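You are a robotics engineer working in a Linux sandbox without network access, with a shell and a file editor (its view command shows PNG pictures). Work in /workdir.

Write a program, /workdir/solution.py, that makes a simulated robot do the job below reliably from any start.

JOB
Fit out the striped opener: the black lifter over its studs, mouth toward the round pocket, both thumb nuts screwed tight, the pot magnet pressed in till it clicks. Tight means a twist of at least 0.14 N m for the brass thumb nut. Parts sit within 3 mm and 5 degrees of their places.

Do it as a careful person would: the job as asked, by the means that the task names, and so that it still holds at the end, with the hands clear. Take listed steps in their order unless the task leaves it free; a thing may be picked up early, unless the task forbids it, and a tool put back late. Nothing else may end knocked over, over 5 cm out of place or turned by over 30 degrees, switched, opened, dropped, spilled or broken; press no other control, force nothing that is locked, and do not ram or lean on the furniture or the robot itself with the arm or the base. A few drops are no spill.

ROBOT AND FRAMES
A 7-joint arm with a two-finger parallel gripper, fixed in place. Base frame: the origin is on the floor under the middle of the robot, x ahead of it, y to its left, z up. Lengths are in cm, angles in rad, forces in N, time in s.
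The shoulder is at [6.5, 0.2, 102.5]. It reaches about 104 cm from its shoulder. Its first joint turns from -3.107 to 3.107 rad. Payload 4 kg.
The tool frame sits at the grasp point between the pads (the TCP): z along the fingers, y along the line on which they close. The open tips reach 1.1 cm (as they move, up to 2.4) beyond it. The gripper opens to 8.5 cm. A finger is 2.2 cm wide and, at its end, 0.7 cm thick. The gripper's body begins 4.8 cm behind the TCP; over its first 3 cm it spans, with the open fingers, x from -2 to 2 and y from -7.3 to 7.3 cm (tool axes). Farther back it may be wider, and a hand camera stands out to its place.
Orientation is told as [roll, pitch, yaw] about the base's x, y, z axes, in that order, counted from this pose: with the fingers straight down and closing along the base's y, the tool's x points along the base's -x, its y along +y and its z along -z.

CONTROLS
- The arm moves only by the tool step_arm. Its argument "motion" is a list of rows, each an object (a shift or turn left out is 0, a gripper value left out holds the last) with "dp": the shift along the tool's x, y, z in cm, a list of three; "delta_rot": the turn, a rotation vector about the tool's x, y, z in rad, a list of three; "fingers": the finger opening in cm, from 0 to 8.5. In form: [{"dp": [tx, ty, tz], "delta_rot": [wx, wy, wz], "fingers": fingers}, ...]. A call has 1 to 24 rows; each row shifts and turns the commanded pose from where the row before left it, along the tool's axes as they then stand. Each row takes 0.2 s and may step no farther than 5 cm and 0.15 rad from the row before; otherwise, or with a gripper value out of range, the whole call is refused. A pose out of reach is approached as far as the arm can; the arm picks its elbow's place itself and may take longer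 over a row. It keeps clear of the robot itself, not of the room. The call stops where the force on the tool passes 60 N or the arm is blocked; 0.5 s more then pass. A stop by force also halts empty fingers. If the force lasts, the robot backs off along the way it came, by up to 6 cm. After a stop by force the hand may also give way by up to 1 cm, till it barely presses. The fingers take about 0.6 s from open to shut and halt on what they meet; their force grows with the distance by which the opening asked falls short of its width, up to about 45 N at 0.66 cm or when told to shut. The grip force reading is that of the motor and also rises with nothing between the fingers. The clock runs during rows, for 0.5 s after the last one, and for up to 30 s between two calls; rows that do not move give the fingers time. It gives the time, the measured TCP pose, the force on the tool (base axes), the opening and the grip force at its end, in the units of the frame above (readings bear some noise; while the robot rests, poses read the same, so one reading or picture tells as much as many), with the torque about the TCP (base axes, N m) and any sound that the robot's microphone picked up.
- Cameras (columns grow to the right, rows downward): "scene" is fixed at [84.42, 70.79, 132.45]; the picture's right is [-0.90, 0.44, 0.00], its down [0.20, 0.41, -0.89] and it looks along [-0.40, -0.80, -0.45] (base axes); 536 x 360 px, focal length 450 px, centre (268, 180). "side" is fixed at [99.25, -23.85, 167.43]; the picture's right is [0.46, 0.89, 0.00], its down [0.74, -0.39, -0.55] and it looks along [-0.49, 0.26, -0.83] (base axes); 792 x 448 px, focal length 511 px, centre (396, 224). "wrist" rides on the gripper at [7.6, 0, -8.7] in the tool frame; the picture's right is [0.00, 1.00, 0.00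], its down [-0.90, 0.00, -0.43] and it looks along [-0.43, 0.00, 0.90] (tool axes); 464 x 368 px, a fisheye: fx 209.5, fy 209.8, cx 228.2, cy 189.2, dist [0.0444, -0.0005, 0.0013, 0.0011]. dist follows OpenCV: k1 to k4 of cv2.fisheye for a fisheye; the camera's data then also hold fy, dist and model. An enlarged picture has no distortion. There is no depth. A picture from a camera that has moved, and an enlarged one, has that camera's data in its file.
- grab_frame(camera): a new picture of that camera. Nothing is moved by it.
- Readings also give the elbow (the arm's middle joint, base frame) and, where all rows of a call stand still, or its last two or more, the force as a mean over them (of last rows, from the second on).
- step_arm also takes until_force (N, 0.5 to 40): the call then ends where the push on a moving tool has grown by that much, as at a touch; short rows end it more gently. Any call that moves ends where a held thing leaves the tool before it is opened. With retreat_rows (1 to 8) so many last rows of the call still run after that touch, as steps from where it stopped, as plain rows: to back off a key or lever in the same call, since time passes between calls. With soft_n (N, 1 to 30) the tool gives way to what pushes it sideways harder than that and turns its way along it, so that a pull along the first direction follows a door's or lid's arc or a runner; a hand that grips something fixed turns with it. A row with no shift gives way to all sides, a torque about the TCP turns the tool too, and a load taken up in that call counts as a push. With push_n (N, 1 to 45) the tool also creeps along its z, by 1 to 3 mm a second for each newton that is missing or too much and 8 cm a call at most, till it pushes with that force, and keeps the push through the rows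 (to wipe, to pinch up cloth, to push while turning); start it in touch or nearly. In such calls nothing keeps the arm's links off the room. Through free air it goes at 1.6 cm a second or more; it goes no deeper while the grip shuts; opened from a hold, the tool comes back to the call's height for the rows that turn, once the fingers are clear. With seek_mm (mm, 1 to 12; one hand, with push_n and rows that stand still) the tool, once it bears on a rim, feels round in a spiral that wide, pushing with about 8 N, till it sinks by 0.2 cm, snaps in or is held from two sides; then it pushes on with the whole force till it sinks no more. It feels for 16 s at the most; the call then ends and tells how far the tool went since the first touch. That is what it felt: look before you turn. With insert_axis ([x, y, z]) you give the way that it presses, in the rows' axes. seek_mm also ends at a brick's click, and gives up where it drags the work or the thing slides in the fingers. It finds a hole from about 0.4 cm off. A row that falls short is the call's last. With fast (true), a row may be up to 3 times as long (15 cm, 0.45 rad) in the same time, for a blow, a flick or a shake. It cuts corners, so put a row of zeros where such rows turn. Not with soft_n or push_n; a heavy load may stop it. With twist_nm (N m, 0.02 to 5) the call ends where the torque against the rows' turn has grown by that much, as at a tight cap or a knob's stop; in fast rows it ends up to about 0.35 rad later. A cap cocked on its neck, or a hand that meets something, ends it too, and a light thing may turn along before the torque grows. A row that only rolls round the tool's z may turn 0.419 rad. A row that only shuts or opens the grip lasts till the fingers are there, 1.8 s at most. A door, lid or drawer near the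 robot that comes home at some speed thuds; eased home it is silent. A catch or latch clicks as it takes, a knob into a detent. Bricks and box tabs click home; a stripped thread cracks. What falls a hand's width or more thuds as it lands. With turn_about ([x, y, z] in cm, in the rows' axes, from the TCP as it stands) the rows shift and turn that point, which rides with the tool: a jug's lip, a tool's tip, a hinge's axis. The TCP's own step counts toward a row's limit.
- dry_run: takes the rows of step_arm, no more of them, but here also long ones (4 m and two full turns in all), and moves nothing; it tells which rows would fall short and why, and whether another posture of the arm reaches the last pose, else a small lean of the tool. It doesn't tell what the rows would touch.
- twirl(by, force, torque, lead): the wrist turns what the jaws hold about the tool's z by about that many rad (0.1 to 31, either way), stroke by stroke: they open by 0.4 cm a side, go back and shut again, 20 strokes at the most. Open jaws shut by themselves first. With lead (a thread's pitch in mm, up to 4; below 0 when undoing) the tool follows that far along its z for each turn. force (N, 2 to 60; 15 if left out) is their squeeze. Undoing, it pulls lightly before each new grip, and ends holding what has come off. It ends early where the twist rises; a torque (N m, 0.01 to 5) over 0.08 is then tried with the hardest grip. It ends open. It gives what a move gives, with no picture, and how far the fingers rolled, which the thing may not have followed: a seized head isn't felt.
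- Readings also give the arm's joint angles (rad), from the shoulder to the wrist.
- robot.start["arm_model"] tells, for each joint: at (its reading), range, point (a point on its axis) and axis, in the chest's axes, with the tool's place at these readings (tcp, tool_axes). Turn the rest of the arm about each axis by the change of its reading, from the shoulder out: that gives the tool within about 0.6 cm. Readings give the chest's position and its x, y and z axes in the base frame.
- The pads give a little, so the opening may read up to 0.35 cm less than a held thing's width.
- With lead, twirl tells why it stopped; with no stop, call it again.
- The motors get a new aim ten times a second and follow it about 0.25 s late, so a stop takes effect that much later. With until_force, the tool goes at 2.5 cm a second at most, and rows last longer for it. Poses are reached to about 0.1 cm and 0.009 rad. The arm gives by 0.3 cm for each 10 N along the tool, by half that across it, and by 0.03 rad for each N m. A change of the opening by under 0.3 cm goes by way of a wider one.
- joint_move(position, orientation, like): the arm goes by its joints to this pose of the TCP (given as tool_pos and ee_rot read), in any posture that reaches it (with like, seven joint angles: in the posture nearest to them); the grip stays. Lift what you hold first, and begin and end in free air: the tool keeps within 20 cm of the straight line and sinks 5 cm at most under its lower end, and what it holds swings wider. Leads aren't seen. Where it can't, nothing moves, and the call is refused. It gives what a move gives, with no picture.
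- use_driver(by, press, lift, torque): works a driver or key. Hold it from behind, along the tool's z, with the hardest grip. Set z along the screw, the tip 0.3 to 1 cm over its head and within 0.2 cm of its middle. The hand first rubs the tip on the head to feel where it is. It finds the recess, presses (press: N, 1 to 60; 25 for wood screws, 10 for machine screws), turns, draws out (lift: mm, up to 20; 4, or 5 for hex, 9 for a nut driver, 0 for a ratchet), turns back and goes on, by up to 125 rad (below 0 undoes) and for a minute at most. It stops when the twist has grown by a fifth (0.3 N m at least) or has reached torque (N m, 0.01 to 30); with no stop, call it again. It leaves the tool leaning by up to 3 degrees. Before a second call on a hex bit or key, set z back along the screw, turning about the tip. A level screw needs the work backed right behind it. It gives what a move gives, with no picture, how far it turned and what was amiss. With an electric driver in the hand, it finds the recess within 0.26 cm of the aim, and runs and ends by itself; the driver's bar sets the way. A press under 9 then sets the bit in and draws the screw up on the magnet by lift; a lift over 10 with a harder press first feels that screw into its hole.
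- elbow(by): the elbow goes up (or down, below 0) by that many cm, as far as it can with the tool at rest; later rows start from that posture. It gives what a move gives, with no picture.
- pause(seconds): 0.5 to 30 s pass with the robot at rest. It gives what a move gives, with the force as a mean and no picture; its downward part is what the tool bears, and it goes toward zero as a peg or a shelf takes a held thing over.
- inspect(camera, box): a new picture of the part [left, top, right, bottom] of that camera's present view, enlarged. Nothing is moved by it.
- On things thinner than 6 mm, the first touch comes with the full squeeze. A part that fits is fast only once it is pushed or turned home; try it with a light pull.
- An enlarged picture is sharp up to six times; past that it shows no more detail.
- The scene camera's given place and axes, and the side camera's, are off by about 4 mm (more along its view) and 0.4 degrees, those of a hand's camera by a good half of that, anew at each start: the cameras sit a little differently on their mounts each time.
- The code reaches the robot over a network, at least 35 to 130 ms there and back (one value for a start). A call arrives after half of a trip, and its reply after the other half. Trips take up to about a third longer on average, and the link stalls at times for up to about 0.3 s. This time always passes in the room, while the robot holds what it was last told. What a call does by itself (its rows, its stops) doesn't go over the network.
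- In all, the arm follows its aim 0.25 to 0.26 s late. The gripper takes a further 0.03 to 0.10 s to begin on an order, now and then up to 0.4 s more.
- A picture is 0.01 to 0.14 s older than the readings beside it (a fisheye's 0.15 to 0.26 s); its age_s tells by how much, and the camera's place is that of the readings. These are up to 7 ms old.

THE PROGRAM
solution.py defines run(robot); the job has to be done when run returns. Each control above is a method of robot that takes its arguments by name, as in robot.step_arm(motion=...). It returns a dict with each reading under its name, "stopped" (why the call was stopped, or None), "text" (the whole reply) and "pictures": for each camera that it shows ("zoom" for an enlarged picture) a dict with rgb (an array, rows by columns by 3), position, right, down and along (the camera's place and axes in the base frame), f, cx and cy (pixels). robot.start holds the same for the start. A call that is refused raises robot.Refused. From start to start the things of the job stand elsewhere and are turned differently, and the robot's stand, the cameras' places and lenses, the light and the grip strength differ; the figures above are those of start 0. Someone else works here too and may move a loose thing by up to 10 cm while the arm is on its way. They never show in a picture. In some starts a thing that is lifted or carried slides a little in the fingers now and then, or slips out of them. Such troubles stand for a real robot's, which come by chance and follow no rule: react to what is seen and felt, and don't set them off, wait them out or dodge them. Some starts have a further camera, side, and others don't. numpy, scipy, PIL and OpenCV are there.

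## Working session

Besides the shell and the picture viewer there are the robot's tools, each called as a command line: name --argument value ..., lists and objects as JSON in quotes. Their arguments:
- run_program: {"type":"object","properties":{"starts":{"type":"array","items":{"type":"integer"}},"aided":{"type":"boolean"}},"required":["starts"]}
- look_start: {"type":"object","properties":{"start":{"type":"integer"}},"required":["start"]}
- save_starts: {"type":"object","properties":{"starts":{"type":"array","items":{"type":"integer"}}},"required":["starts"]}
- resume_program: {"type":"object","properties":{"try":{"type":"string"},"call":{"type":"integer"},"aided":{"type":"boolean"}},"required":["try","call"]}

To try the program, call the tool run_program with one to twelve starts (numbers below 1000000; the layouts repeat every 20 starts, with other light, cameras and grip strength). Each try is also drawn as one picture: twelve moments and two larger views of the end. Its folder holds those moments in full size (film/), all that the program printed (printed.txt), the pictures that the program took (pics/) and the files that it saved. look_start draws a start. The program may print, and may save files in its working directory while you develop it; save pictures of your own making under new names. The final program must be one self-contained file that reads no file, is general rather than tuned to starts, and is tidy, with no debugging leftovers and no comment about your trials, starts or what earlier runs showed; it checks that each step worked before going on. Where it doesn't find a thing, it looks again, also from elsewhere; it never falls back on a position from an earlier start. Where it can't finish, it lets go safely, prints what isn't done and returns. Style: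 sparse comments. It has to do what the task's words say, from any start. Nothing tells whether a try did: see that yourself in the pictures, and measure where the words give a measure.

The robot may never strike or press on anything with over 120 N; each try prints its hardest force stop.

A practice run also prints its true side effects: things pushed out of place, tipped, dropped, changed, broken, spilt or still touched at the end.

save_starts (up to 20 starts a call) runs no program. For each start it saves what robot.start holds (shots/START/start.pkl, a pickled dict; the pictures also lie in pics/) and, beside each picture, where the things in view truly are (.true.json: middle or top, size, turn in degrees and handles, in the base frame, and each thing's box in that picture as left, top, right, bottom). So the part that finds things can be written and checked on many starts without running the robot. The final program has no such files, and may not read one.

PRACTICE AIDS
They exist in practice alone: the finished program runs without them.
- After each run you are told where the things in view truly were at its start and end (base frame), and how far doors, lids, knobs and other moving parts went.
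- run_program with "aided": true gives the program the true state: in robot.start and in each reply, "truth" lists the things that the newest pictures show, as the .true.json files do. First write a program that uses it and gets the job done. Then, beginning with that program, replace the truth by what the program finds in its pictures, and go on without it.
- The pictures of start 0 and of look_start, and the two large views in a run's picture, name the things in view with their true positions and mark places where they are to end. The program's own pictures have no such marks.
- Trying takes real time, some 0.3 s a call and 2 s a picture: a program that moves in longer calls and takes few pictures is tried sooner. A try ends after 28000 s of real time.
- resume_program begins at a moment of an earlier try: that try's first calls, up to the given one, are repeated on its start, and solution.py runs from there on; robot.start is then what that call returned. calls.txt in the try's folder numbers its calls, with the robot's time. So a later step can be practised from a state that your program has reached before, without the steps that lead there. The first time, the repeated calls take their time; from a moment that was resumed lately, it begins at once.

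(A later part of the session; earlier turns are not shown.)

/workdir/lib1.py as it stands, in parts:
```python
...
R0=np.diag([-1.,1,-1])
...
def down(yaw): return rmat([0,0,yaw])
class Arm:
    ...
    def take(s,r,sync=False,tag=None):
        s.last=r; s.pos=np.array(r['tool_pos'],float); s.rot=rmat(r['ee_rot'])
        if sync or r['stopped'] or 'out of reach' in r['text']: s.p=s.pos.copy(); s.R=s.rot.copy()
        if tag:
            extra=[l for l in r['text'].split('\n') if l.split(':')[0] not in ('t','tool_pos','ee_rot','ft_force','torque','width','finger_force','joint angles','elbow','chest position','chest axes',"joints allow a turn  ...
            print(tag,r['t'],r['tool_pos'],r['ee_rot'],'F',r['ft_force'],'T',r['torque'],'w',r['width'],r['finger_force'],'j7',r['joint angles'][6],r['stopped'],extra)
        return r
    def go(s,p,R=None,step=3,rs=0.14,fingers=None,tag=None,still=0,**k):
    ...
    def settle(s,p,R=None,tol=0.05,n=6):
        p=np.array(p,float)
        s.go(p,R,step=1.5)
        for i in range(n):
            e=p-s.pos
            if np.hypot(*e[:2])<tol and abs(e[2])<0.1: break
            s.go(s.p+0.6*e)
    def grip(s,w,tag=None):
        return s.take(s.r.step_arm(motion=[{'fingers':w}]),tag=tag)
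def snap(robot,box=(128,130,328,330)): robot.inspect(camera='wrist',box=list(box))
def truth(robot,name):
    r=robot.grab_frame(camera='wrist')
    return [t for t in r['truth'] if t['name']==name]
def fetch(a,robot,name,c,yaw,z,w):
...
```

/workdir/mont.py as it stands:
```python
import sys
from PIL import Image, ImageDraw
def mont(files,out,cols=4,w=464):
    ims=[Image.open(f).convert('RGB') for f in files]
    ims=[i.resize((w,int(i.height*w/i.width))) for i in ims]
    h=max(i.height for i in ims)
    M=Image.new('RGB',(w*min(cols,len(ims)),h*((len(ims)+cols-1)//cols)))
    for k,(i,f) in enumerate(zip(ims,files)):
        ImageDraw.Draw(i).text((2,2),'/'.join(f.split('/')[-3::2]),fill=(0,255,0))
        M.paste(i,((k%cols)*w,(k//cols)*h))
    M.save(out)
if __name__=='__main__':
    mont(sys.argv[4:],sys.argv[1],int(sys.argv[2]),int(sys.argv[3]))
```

```bash
cd /workdir; tail -6 runs/007_start0/calls.txt; cat > body.py <<'EOF'
def run(robot):
    a=Arm(robot)
    a.settle([59.55,-5.05,89.5],down(1.286))
    a.grip(0,'grip')
    for i in range(16):
        r=robot.step_arm(motion=[{'delta_rot':[0,0,0.04]},{},{}]); print(r['ee_rot'],r['torque'],r['mean force'],[l for l in r['text'].split('\n') if 'sound' in l or 'crack' in l],[t['yaw'] for t in truth(robot,'brass thumb nut')])
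    a.take(r,True); a.grip(3.5); a.go([*a.p[:2],94]); a.go([65,0,96],down(np.pi));a.go([65,0,96],down(-np.pi/2))
    fetch(a,robot,'pot magnet',np.array([72.7,16.7]),-1.57,85.95,4.5)
    P=np.array([64.5,-12.05])
    a.go([*P,93]); a.settle([*P,89.6]); snap(robot)
    a.go([a.p[0],a.p[1],88.3],step=0.07,until_force=5,tag='down',still=2); snap(robot)
    a.take(robot.pause(seconds=.5),tag='p')
EOF
cat lib1.py body.py > solution.py
```

```text
66 223.8 s grab_frame
67 251.1 s twirl
68 251.1 s inspect
69 251.2 s grab_frame
70 252.2 s step_arm
71 252.3 s inspect
```

resume_program --try "runs/007_start0" --call 69 --aided true

```text
start 0: the program ran to its end; ended at 308 s after 60 calls; force stops 0; side effects: striped opener is still touched; pot magnet is still touched; picture: runs/008_start0/film.png
truly, at the start (base frame, cm): black lifter middle [66.6, -23.4, 84.1], turned -117.0 degrees; brass thumb nut middle [62.5, 16.1, 83.8], turned 11.0 degrees; brass thumb nut middle [62.4, 27.3, 83.8], turned 14.0 degrees; pot magnet middle [72.7, 16.7, 83.6], turned 153.0 degrees; striped opener middle [64.5, -1.5, 85.9], turned -90.0 degrees
truly, at the end (base frame, cm): black lifter middle [64.5, -6.0, 87.2], turned -90.0 degrees; brass thumb nut middle [62.5, 16.1, 83.8], turned 11.0 degrees; brass thumb nut middle [59.6, -5.0, 87.3], turned 102.0 degrees; pot magnet middle [64.5, -12.1, 86.2], turned 153.0 degrees; striped opener middle [64.5, -1.6, 85.8], turned -90.0 degrees; hand brush middle [88.2, -23.1, 86.9], turned -90.0 degrees; battery pack middle [92.5, -8.9, 93.5], turned -90.0 degrees; orbital sander middle [92.5, -4.3, 90.3], turned -90.0 degrees; sander pad middle [92.5, -0.5, 83.7], turned to -0.0 degrees (shut 0.0, open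 360.0); sander switch middle [91.8, 3.7, 94.3], slid to 0.0 (shut 0.0, open 1.4); straight bit middle [85.8, 14.3, 83.4], turned -6.0 degrees; bit change key middle [97.2, -28.1, 87.1], slid to -0.0 (shut 0.0, open 0.3); jog forward key middle [101.0, -25.5, 87.1], slid to -0.0 (shut 0.0, open 0.3); jog down key middle [101.0, -28.9, 87.1], slid to -0.0 (shut 0.0, open 0.3); router switch middle [97.0, 15.0, 88.7], turned to -0.0 degrees (shut 0.0, open 30.0); jog right key middle [104.2, -28.9, 87.1], slid to -0.0 (shut 0.0, open 0.3)
truly, parts that move: sander switch slides from 0 (shut) to 14 (open) mm: 0 at the start, 0 to 0 on the way, 0 at the end; sander pad turns from 0 (shut) to 360 (open) degrees: -0 at the start, -0 to -0 on the way, -0 at the end; router switch turns from 0 (shut) to 30 (open) degrees: -0 at the start, -0 to -0 on the way, -0 at the end; bit change key slides from 0 (shut) to 3 (open) mm: -0 at the start, -0 to -0 on the way, -0 at the end; battery latch turns from 0 (shut) to 60 (open) degrees: 0 at the start, 0 to 0 on the way, 0 at the end; bit height handwheel turns from 0 (shut) to 360 (open) degrees: -0 at the start, -0 to -0 on the way, -0 at the end; infeed fence knob turns from 0 (shut) to 180 (open) degrees: 0 at the start, 0 to 0 on the way, 0 at the end; infeed featherboard slides from 0 (shut) to 22 (open) mm: 0 at the start, 0 to 0 on the way, 0 at the end
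grip 254.0 [59.54, -5.08, 89.48] [0.0, -0.004, 1.281] F [-1.1, -0.1, 1.7] T [-0.06, -0.1, -0.03] w 2.12 45.1 j7 -1.513 None ['mean force: [-0.04, -0.1, 0.47]']
[0.0, -0.003, 1.248] [0.04, 0.08, 0.15] [0.16, -0.02, 0.43] [] [11.0, 116.0]
[0.0, -0.002, 1.208] [-0.04, 0.16, 0.18] [-0.44, 0.0, 0.38] [] [11.0, 114.0]
[0.0, -0.002, 1.164] [0.07, 0.08, 0.14] [0.09, -0.12, -0.39] [] [11.0, 113.0]
[0.003, 0.0, 1.129] [0.03, -0.02, 0.26] [-2.66, 0.7, -0.63] [] [11.0, 111.0]
[0.003, 0.0, 1.093] [0.08, 0.02, 0.17] [-1.02, 0.21, -0.96] [] [11.0, 110.0]
[0.003, 0.002, 1.051] [-0.06, 0.02, 0.3] [-1.05, -0.02, -1.28] [] [11.0, 108.0]
[0.005, 0.004, 1.009] [-0.11, 0.02, 0.24] [-2.79, 1.12, -1.33] [] [11.0, 106.0]
[0.005, 0.006, 0.967] [-0.01, 0.05, 0.27] [-2.29, 1.11, -1.72] [] [11.0, 105.0]
[0.005, 0.002, 0.934] [-0.1, 0.09, 0.26] [-3.26, 0.81, -0.92] [] [11.0, 104.0]
[0.005, 0.003, 0.894] [0.01, -0.03, 0.22] [-2.66, 1.4, -0.91] [] [11.0, 103.0]
[0.004, 0.003, 0.847] [-0.06, 0.09, 0.26] [-2.69, 1.46, -1.19] [] [11.0, 103.0]
[0.003, 0.005, 0.806] [-0.09, 0.0, 0.19] [-0.85, 0.26, -1.23] [] [11.0, 103.0]
[0.004, -0.002, 0.764] [-0.01, -0.02, 0.13] [0.46, 1.8, -1.43] [] [11.0, 102.0]
[0.003, 0.0, 0.726] [0.01, -0.05, 0.12] [0.27, 1.3, -1.34] [] [11.0, 102.0]
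[0.004, 0.002, 0.689] [-0.03, 0.03, 0.08] [-1.16, -0.74, -1.4] [] [11.0, 102.0]
[0.002, 0.004, 0.644] [-0.06, -0.03, -0.01] [-0.04, -0.83, -1.47] [] [11.0, 102.0]
seen pot magnet [72.7 16.7]
grip 296.0 [72.73, 16.74, 85.9] [0.004, 0.002, -1.574] F [0.5, -0.3, 0.0] T [0.01, -0.02, -0.01] w 2.47 45.0 j7 1.237 None ['mean force: [0.01, 0.0, -0.08]']
lift 297.9 [72.88, 16.66, 92.0] [0.002, 0.002, -1.574] F [0.2, -0.4, -0.3] T [-0.06, -0.04, 0.01] w 2.47 45.1 j7 1.265 None ['mean force: [-0.31, -0.19, 0.23]']
down 307.0 [64.45, -12.02, 88.49] [0.002, 0.002, -1.574] F [-0.2, 0.7, -0.1] T [0.01, 0.03, -0.01] w 2.47 45.0 j7 1.62 stopped in row 18: the force on the tool changed by as much as was asked; the commanded pose now lies on the row's line, as far along as the tool got ["stopped in row 18: the force on the tool changed by as much as was asked; the commanded pose now lies on the row's line, as far along as the tool got"]
p 308.2 [64.45, -12.04, 88.49] [0.0, 0.004, -1.573] F [-1.4, 1.3, 0.5] T [0.1, 0.03, 0.02] w 2.47 45.0 j7 1.623 None ['mean force: [-0.98, 1.7, 0.3]']
```

```bash
cd /workdir; head -18 runs/008_start0/printed.txt;  python3 mont.py pics/a.png 5 370 runs/008_start0/pics/*zoom.png; tail -3 runs/008_start0/calls.txt
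```

```text
grip 254.0 [59.54, -5.08, 89.48] [0.0, -0.004, 1.281] F [-1.1, -0.1, 1.7] T [-0.06, -0.1, -0.03] w 2.12 45.1 j7 -1.513 None ['mean force: [-0.04, -0.1, 0.47]']
[0.0, -0.003, 1.248] [0.04, 0.08, 0.15] [0.16, -0.02, 0.43] [] [11.0, 116.0]
[0.0, -0.002, 1.208] [-0.04, 0.16, 0.18] [-0.44, 0.0, 0.38] [] [11.0, 114.0]
[0.0, -0.002, 1.164] [0.07, 0.08, 0.14] [0.09, -0.12, -0.39] [] [11.0, 113.0]
[0.003, 0.0, 1.129] [0.03, -0.02, 0.26] [-2.66, 0.7, -0.63] [] [11.0, 111.0]
[0.003, 0.0, 1.093] [0.08, 0.02, 0.17] [-1.02, 0.21, -0.96] [] [11.0, 110.0]
[0.003, 0.002, 1.051] [-0.06, 0.02, 0.3] [-1.05, -0.02, -1.28] [] [11.0, 108.0]
[0.005, 0.004, 1.009] [-0.11, 0.02, 0.24] [-2.79, 1.12, -1.33] [] [11.0, 106.0]
[0.005, 0.006, 0.967] [-0.01, 0.05, 0.27] [-2.29, 1.11, -1.72] [] [11.0, 105.0]
[0.005, 0.002, 0.934] [-0.1, 0.09, 0.26] [-3.26, 0.81, -0.92] [] [11.0, 104.0]
[0.005, 0.003, 0.894] [0.01, -0.03, 0.22] [-2.66, 1.4, -0.91] [] [11.0, 103.0]
[0.004, 0.003, 0.847] [-0.06, 0.09, 0.26] [-2.69, 1.46, -1.19] [] [11.0, 103.0]
[0.003, 0.005, 0.806] [-0.09, 0.0, 0.19] [-0.85, 0.26, -1.23] [] [11.0, 103.0]
[0.004, -0.002, 0.764] [-0.01, -0.02, 0.13] [0.46, 1.8, -1.43] [] [11.0, 102.0]
[0.003, 0.0, 0.726] [0.01, -0.05, 0.12] [0.27, 1.3, -1.34] [] [11.0, 102.0]
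[0.004, 0.002, 0.689] [-0.03, 0.03, 0.08] [-1.16, -0.74, -1.4] [] [11.0, 102.0]
[0.002, 0.004, 0.644] [-0.06, -0.03, -0.01] [-0.04, -0.83, -1.47] [] [11.0, 102.0]
seen pot magnet [72.7 16.7]
127 307.0 s step_arm
128 307.1 s inspect
129 308.2 s pause
```

View /workdir/pics/a.png

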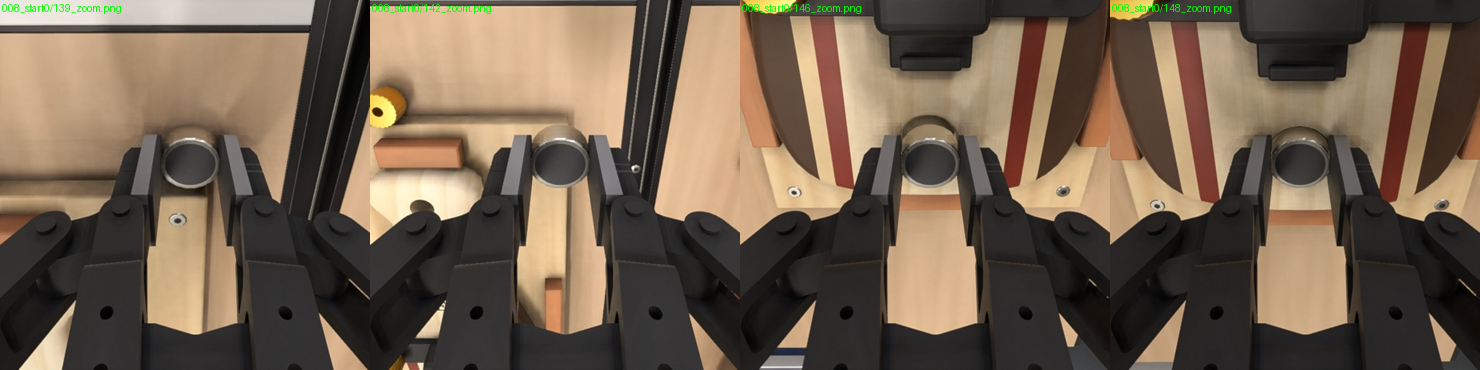

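```bash
cd /workdir; cat > body.py <<'EOF'
def run(robot):
    a=Arm(robot)
    P=np.array([64.5,-12.05])
    a.grip(3.5,'open'); a.go([*P,91]); snap(robot); print(truth(robot,'pot magnet'))
    a.grip(0); a.settle([*P,89.8]); 
    a.go([a.p[0],a.p[1],88.0],step=0.08,until_force=4,tag='touch'); print(truth(robot,'pot magnet'))
    for i in range(14):
        a.go(a.p-[0,0,0.1],still=2,tag='press')
        if a.last['mean force'][2]>40 or a.last['stopped']: break
    snap(robot)
    a.go([*P,91]); a.grip(4);  snap(robot); print(truth(robot,'pot magnet'))
    a.go([*P,94]); a.go([59.55,-5.05,94],fingers=3.3);a.settle([59.55,-5.05,89.15])
    a.grip(0,'grip')
    for i in range(24):
        r=robot.step_arm(motion=[{'delta_rot':[0,0,0.05]}]); print(r['ee_rot'][2],r['torque'][2],r['width'],[l for l in r['text'].split('\n') if 'sound' in l or 'crack' in l],end=';')
    print([t['yaw'] for t in truth(robot,'brass thumb nut')])
EOF
cat lib1.py body.py > solution.py
```

```text
(no output)
```

resume_program --try "runs/008_start0" --call 129 --aided true

```text
start 0: the program ran to its end; ended at 366 s after 62 calls; force stops 0; side effects: thumb nut is still touched; picture: runs/009_start0/film.png
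truly, at the start (base frame, cm): black lifter middle [66.6, -23.4, 84.1], turned -117.0 degrees; brass thumb nut middle [62.5, 16.1, 83.8], turned 11.0 degrees; brass thumb nut middle [62.4, 27.3, 83.8], turned 14.0 degrees; pot magnet middle [72.7, 16.7, 83.6], turned 153.0 degrees; striped opener middle [64.5, -1.5, 85.9], turned -90.0 degrees
truly, at the end (base frame, cm): black lifter middle [64.5, -6.0, 87.2], turned -90.0 degrees; brass thumb nut middle [62.5, 16.1, 83.8], turned 11.0 degrees; brass thumb nut middle [59.6, -5.0, 87.4], turned 98.0 degrees; pot magnet middle [64.4, -12.1, 85.9], turned 153.0 degrees; striped opener middle [64.5, -1.6, 85.9], turned -90.0 degrees; straight bit middle [85.8, 14.3, 83.4], turned -6.0 degrees; orbital sander middle [92.5, -4.3, 90.3], turned -90.0 degrees; battery pack middle [92.5, -8.9, 93.5], turned -90.0 degrees; sander pad middle [92.5, -0.5, 83.7], turned to -0.0 degrees (shut 0.0, open 360.0); sander switch middle [91.8, 3.7, 94.3], slid to 0.0 (shut 0.0, open 1.4); hand brush middle [88.2, -23.1, 86.9], turned -90.0 degrees; router switch middle [97.0, 15.0, 88.7], turned to -0.0 degrees (shut 0.0, open 30.0)
truly, parts that move: sander switch slides from 0 (shut) to 14 (open) mm: 0 at the start, 0 to 0 on the way, 0 at the end; sander pad turns from 0 (shut) to 360 (open) degrees: -0 at the start, -0 to -0 on the way, -0 at the end; router switch turns from 0 (shut) to 30 (open) degrees: -0 at the start, -0 to -0 on the way, -0 at the end; infeed fence knob turns from 0 (shut) to 180 (open) degrees: 0 at the start, 0 to 0 on the way, 0 at the end; infeed featherboard slides from 0 (shut) to 22 (open) mm: 0 at the start, 0 to 0 on the way, 0 at the end; sander fan turns from 0 (shut) to 360 (open) degrees: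 0 at the start, 0 to 0 on the way, 0 at the end; home key slides from 0 (shut) to 3 (open) mm: -0 at the start, -0 to -0 on the way, -0 at the end; bit change key slides from 0 (shut) to 3 (open) mm: -0 at the start, -0 to -0 on the way, -0 at the end
0.004, 0.004, -1.574] F [-3.6, 0.9, 6.2] T [-0.06, 0.11, -0.09] w 0.0 34.6 j7 1.623 None ['mean force: [-2.72, 0.81, 5.99]']
press 325.7 [64.5, -12.02, 88.9] [0.004, 0.002, -1.574] F [-3.3, 0.2, 8.6] T [-0.06, 0.12, -0.02] w 0.0 34.9 j7 1.621 None ['mean force: [-3.35, 1.0, 7.83]']
press 326.9 [64.5, -12.02, 88.9] [0.004, 0.002, -1.573] F [-2.9, 1.5, 8.5] T [0.0, 0.13, 0.0] w 0.0 34.9 j7 1.623 None ['mean force: [-4.01, 0.8, 9.04]']
press 328.1 [64.5, -12.02, 88.9] [0.004, 0.002, -1.573] F [-4.5, 1.3, 10.2] T [-0.02, 0.12, -0.03] w 0.0 34.9 j7 1.623 None ['mean force: [-4.58, 0.86, 10.22]']
press 329.4 [64.51, -12.02, 88.9] [0.0, 0.002, -1.574] F [-6.8, 0.5, 12.6] T [-0.01, 0.14, -0.02] w 0.0 34.9 j7 1.621 None ['mean force: [-7.15, 0.69, 12.03]']
press 330.5 [64.51, -12.02, 88.9] [0.002, 0.002, -1.573] F [-7.5, 1.7, 12.9] T [-0.02, 0.17, -0.05] w 0.0 34.3 j7 1.623 None ['mean force: [-6.85, 1.67, 12.36]']
press 331.7 [64.51, -12.02, 88.9] [0.002, 0.001, -1.574] F [-8.2, 0.5, 16.3] T [0.0, 0.2, -0.03] w 0.0 35.0 j7 1.621 None ['mean force: [-8.51, 0.79, 15.18]']
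press 332.9 [64.51, -12.02, 88.9] [0.004, 0.002, -1.573] F [-7.7, 2.2, 16.2] T [0.0, 0.2, -0.02] w 0.0 35.2 j7 1.623 None ['mean force: [-8.25, 2.14, 16.64]']
press 334.1 [64.51, -12.02, 88.9] [0.002, 0.002, -1.574] F [-9.6, 0.2, 18.4] T [0.0, 0.23, -0.01] w 0.0 35.1 j7 1.621 None ['mean force: [-9.7, 0.68, 17.9]']
press 335.3 [64.51, -12.02, 88.9] [0.003, 0.002, -1.573] F [-7.6, 2.3, 19.1] T [-0.01, 0.24, -0.06] w 0.0 35.1 j7 1.623 None ['mean force: [-9.37, 2.16, 19.26]']
press 336.5 [64.51, -12.02, 88.9] [0.007, 0.002, -1.573] F [-6.7, 1.0, 19.0] T [0.02, 0.18, -0.03] w 0.0 34.6 j7 1.621 None ['mean force: [-7.93, 1.01, 18.89]']
[{'name': 'pot magnet', 'centre': [64.5, -12.1, 85.9], 'size': [2.5, 2.5, 1.2], 'yaw': 153.0, 'tilt': 0, 'foot_top_z': [85.3, 86.5]}]
grip 344.9 [59.55, -5.05, 89.16] [0.005, 0.004, -1.573] F [-0.4, -1.0, 0.8] T [0.02, -0.11, -0.04] w 2.13 45.4 j7 1.489 None ['mean force: [0.31, -0.12, 0.21]']
-1.618 0.2 2.12 [];-1.665 0.3 2.12 [];-1.714 0.17 2.16 [];-1.761 0.33 2.16 [];-1.808 0.32 2.17 [];-1.861 0.28 2.17 [];-1.911 0.17 2.17 [];-1.967 0.09 2.17 [];-2.016 0.15 2.17 [];-2.065 0.09 2.16 [];-2.119 0.07 2.16 [];-2.164 0.15 2.12 [];-2.211 0.27 2.12 [];-2.262 0.31 2.16 [];-2.309 0.33 2.16 [];-2.36 0.31 2.16 [];-2.414 0.2 2.19 [];-2.463 0.2 2.19 [];-2.517 0.1 2.19 [];-2.567 0.07 2.19 [];-2.622 0.0 2.17 [];-2.667 0.0 2.17 [];-2.715 -0.01 2.11 [];-2.761 0.25 2.11 [];[11.0, 98.0]
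```

```bash
cd /workdir; head -8 runs/009_start0/printed.txt | cut -c1-260;  python3 mont.py pics/a.png 5 370 runs/009_start0/pics/*zoom.png; tail -3 runs/009_start0/calls.txt
```

```text
open 309.9 [64.51, -12.14, 88.46] [0.004, 0.003, -1.573] F [-0.2, 0.3, -0.9] T [-0.02, 0.0, -0.01] w 3.52 0.1 j7 1.625 None ['mean force: [-0.08, 0.41, 0.39]']
[{'name': 'pot magnet', 'centre': [64.5, -12.1, 86.0], 'size': [2.5, 2.5, 1.2], 'yaw': 153.0, 'tilt': 0, 'foot_top_z': [85.4, 86.6]}]
touch 319.7 [64.55, -12.06, 88.96] [0.004, 0.003, -1.573] F [0.3, 0.0, 0.7] T [-0.01, 0.03, 0.05] w 0.0 34.1 j7 1.625 stopped in row 15: the force on the tool changed by as much as was asked; the commanded pose now lies on the row's line, as far along as the t
[{'name': 'pot magnet', 'centre': [64.4, -12.1, 85.9], 'size': [2.5, 2.5, 1.2], 'yaw': 153.0, 'tilt': 0, 'foot_top_z': [85.3, 86.5]}]
press 320.9 [64.48, -12.01, 88.91] [0.005, 0.003, -1.573] F [0.8, -0.3, 0.9] T [0.01, 0.03, 0.01] w 0.0 33.8 j7 1.623 None ['mean force: [0.14, -0.24, 0.16]']
press 322.1 [64.49, -12.01, 88.91] [0.005, 0.003, -1.573] F [0.1, 0.7, 1.9] T [-0.06, 0.04, 0.06] w 0.0 34.4 j7 1.623 None ['mean force: [-0.34, -0.06, 1.83]']
press 323.3 [64.49, -12.01, 88.91] [0.002, 0.003, -1.573] F [-2.2, 1.0, 4.9] T [-0.01, 0.04, -0.06] w 0.0 35.1 j7 1.623 None ['mean force: [-2.39, 0.86, 4.46]']
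press 324.5 [64.5, -12.02, 88.9] [0.004, 0.004, -1.574] F [-3.6, 0.9, 6.2] T [-0.06, 0.11, -0.09] w 0.0 34.6 j7 1.623 None ['mean force: [-2.72, 0.81, 5.99]']
189 365.4 s step_arm
190 366.2 s step_arm
191 366.3 s grab_frame
```

View /workdir/pics/a.png

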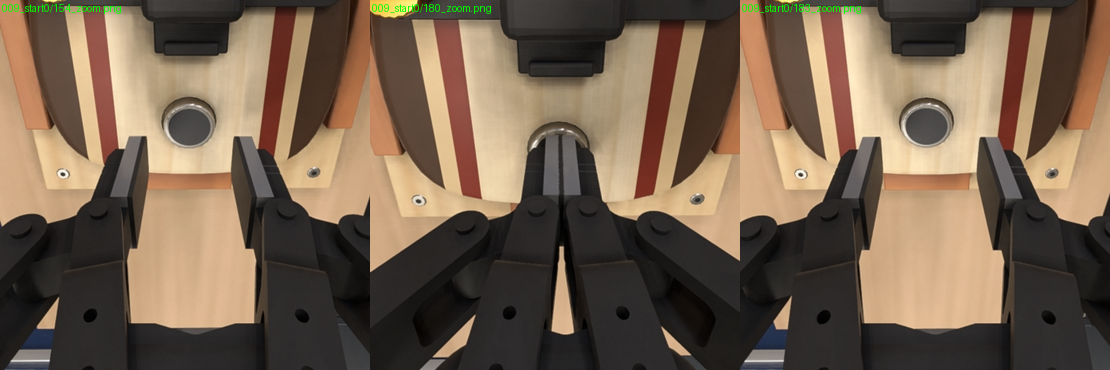

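```bash
cd /workdir; sed -n 3p runs/009_start0/printed.txt; grep -n -i "click\|sound" runs/009_start0/printed.txt | cut -c1-100
```

```text
touch 319.7 [64.55, -12.06, 88.96] [0.004, 0.003, -1.573] F [0.3, 0.0, 0.7] T [-0.01, 0.03, 0.05] w 0.0 34.1 j7 1.625 stopped in row 15: the force on the tool changed by as much as was asked; the commanded pose now lies on the row's line, as far along as the tool got ['heard: snap', "stopped in row 15: the force on the tool changed by as much as was asked; the commanded pose now lies on the row's line, as far along as the tool got"]
```

```bash
cd /workdir
cat > body.py <<'EOF'
CAM=np.array([7.6,0,-8.7])
def tilted(yaw,a,b=0): return down(yaw)@Rot.from_rotvec([b,a,0]).as_matrix()
def fish(a,P):
    d=np.array([[0,1,0],[-.903,0,-.43],[-.43,0,.903]])@(a.rot.T@(np.array(P)-a.pos)-CAM)
    r=np.hypot(*d[:2])+1e-9; th=np.arctan2(r,d[2]); return np.array([228.2,189.2])+209.5*th*(1+.0444*th*th)*d[:2]/r, np.linalg.norm(d)
def run(robot):
    a=Arm(robot); D=[]
    def shot(tag,box=None,P=None,size=None):
        if P is not None:
            uv,d=fish(a,P); h=max(39,209.5*np.arctan(size/d)); uv=np.clip(uv,h,[464-h,368-h]); box=[*(uv-h),*(uv+h)]
        r=robot.grab_frame(camera='wrist') if box is None else robot.inspect(camera='wrist',box=[int(round(b)) for b in box])
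        c=dict(list(r['pictures'].values())[0]); c.update(tag=tag,tool_pos=a.pos,tool_rot=a.rot,truth=r.get('truth'),width=a.last['width'],box=box,ff=a.last['finger_force']); D.append(c); return r
    def cam(p,yaw,t,b=0):
        R=tilted(yaw,t,b); a.go(np.array(p)-R@CAM,R,step=4,still=2)
        if 'out of reach' in a.last['text']: print('reach',p,yaw,t)
    R=tilted(-np.pi,0.25); p=np.array([58,5,122])-R@CAM
    e=Rot.from_matrix(R@R0).as_euler('xyz')
    a.take(robot.joint_move(position=p.tolist(),orientation=e.tolist(),like=[0.1,0.5,0,1.3,0,1.1,0]),True,'jm'); print(a.last['joint angles'])
    a.go(p,R,still=2)
    r=shot('first')
    T={}
    o=np.array([t for t in r['truth'] if t['name']=='striped opener'][0]['centre']); o[2]=86.1
    for (dx,dy,dz,yaw,t,b) in ((4,0,26,-np.pi,0.1,0),(0,0,22,-np.pi,0.45,0),(0,12,24,-np.pi/2,-0.2,0),(0,-3,24,-np.pi/2,0.3,0),(-6,0,22,-np.pi,0.2,0),(0,-10,24,-1.5*np.pi,-0.1,0)):
        if dy==-10: cam(o+[dx,dy,dz],-3.9,t)
        if dx==-6: cam(o+[dx,dy,dz],-2.3,t)
        cam(o+[dx,dy,dz],yaw,t,b); shot('cal',P=o,size=15)
    things=[]
    for dy in (-25,4,32):
        cam(o+[6,dy,29],-np.pi,0.2); r=shot('survey',box=[112,20,344,252])
        for t in r['truth']:
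            if t['name'] in('black lifter','brass thumb nut','pot magnet') and not any(np.allclose(t['centre'],u['centre']) for u in things): things.append(t)
    for t in things[::-1]:
        c=np.array(t['centre']); yaw=-np.pi/2 if c[1]-o[1]>16 else -np.pi
        L=t['name']=='black lifter'
        if L:
            yaw=np.radians(t['yaw']); c[:2]-=[np.cos(yaw),np.sin(yaw)]; yaw=(yaw+np.pi/2)%np.pi-1.5*np.pi
        size=7.5 if L else 3
        a.go([*a.p[:2],97]); a.go([*c[:2],97],down(-np.pi))
        cam([c[0],c[1],103],yaw,0); shot('top '+t['name'],P=c,size=size)
        a.go([*c[:2],90.5],down(yaw),fingers=5.5 if L else 4,still=2); r=shot('hover '+t['name'],P=c,size=size)
        r=robot.grab_frame(camera='wrist')
        if not any(np.allclose(u['centre'],t['centre'],atol=.15) for u in r['truth']): print('MOVED',t); continue
        a.go([*c[:2],86.1 if L else 85.9],until_force=8,step=1,still=2)
        if a.last['stopped']: print('bump',t,a.pos); continue
        shot('open '+t['name'],P=c,size=size)
        a.grip(0,'grip'); shot('grip '+t['name'],P=c,size=size); z=a.p[2]; xy=a.p[:2].copy()
        a.go([*xy,92],still=2,tag='lift'); shot('held '+t['name'],P=a.pos+[0,0,-2],size=size)
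        a.go([o[0]-(0 if L else 5),o[1]-3.5,92.5],still=2,tag='carry'); shot('carried '+t['name'],P=a.pos+[0,0,-2],size=size)
        if a.last['width']>1:
            a.go([*xy,92.5]); a.go([*xy,z+1]); a.go([*xy,z-.5],step=.2,until_force=4); a.grip(5.5 if L else 4); a.go([*xy,92])
    a.go([*a.p[:2],100])
    pickle.dump(D,open('data.pkl','wb'))
EOF
cat lib1.py body.py > solution.py
```

```text
(no output)
```

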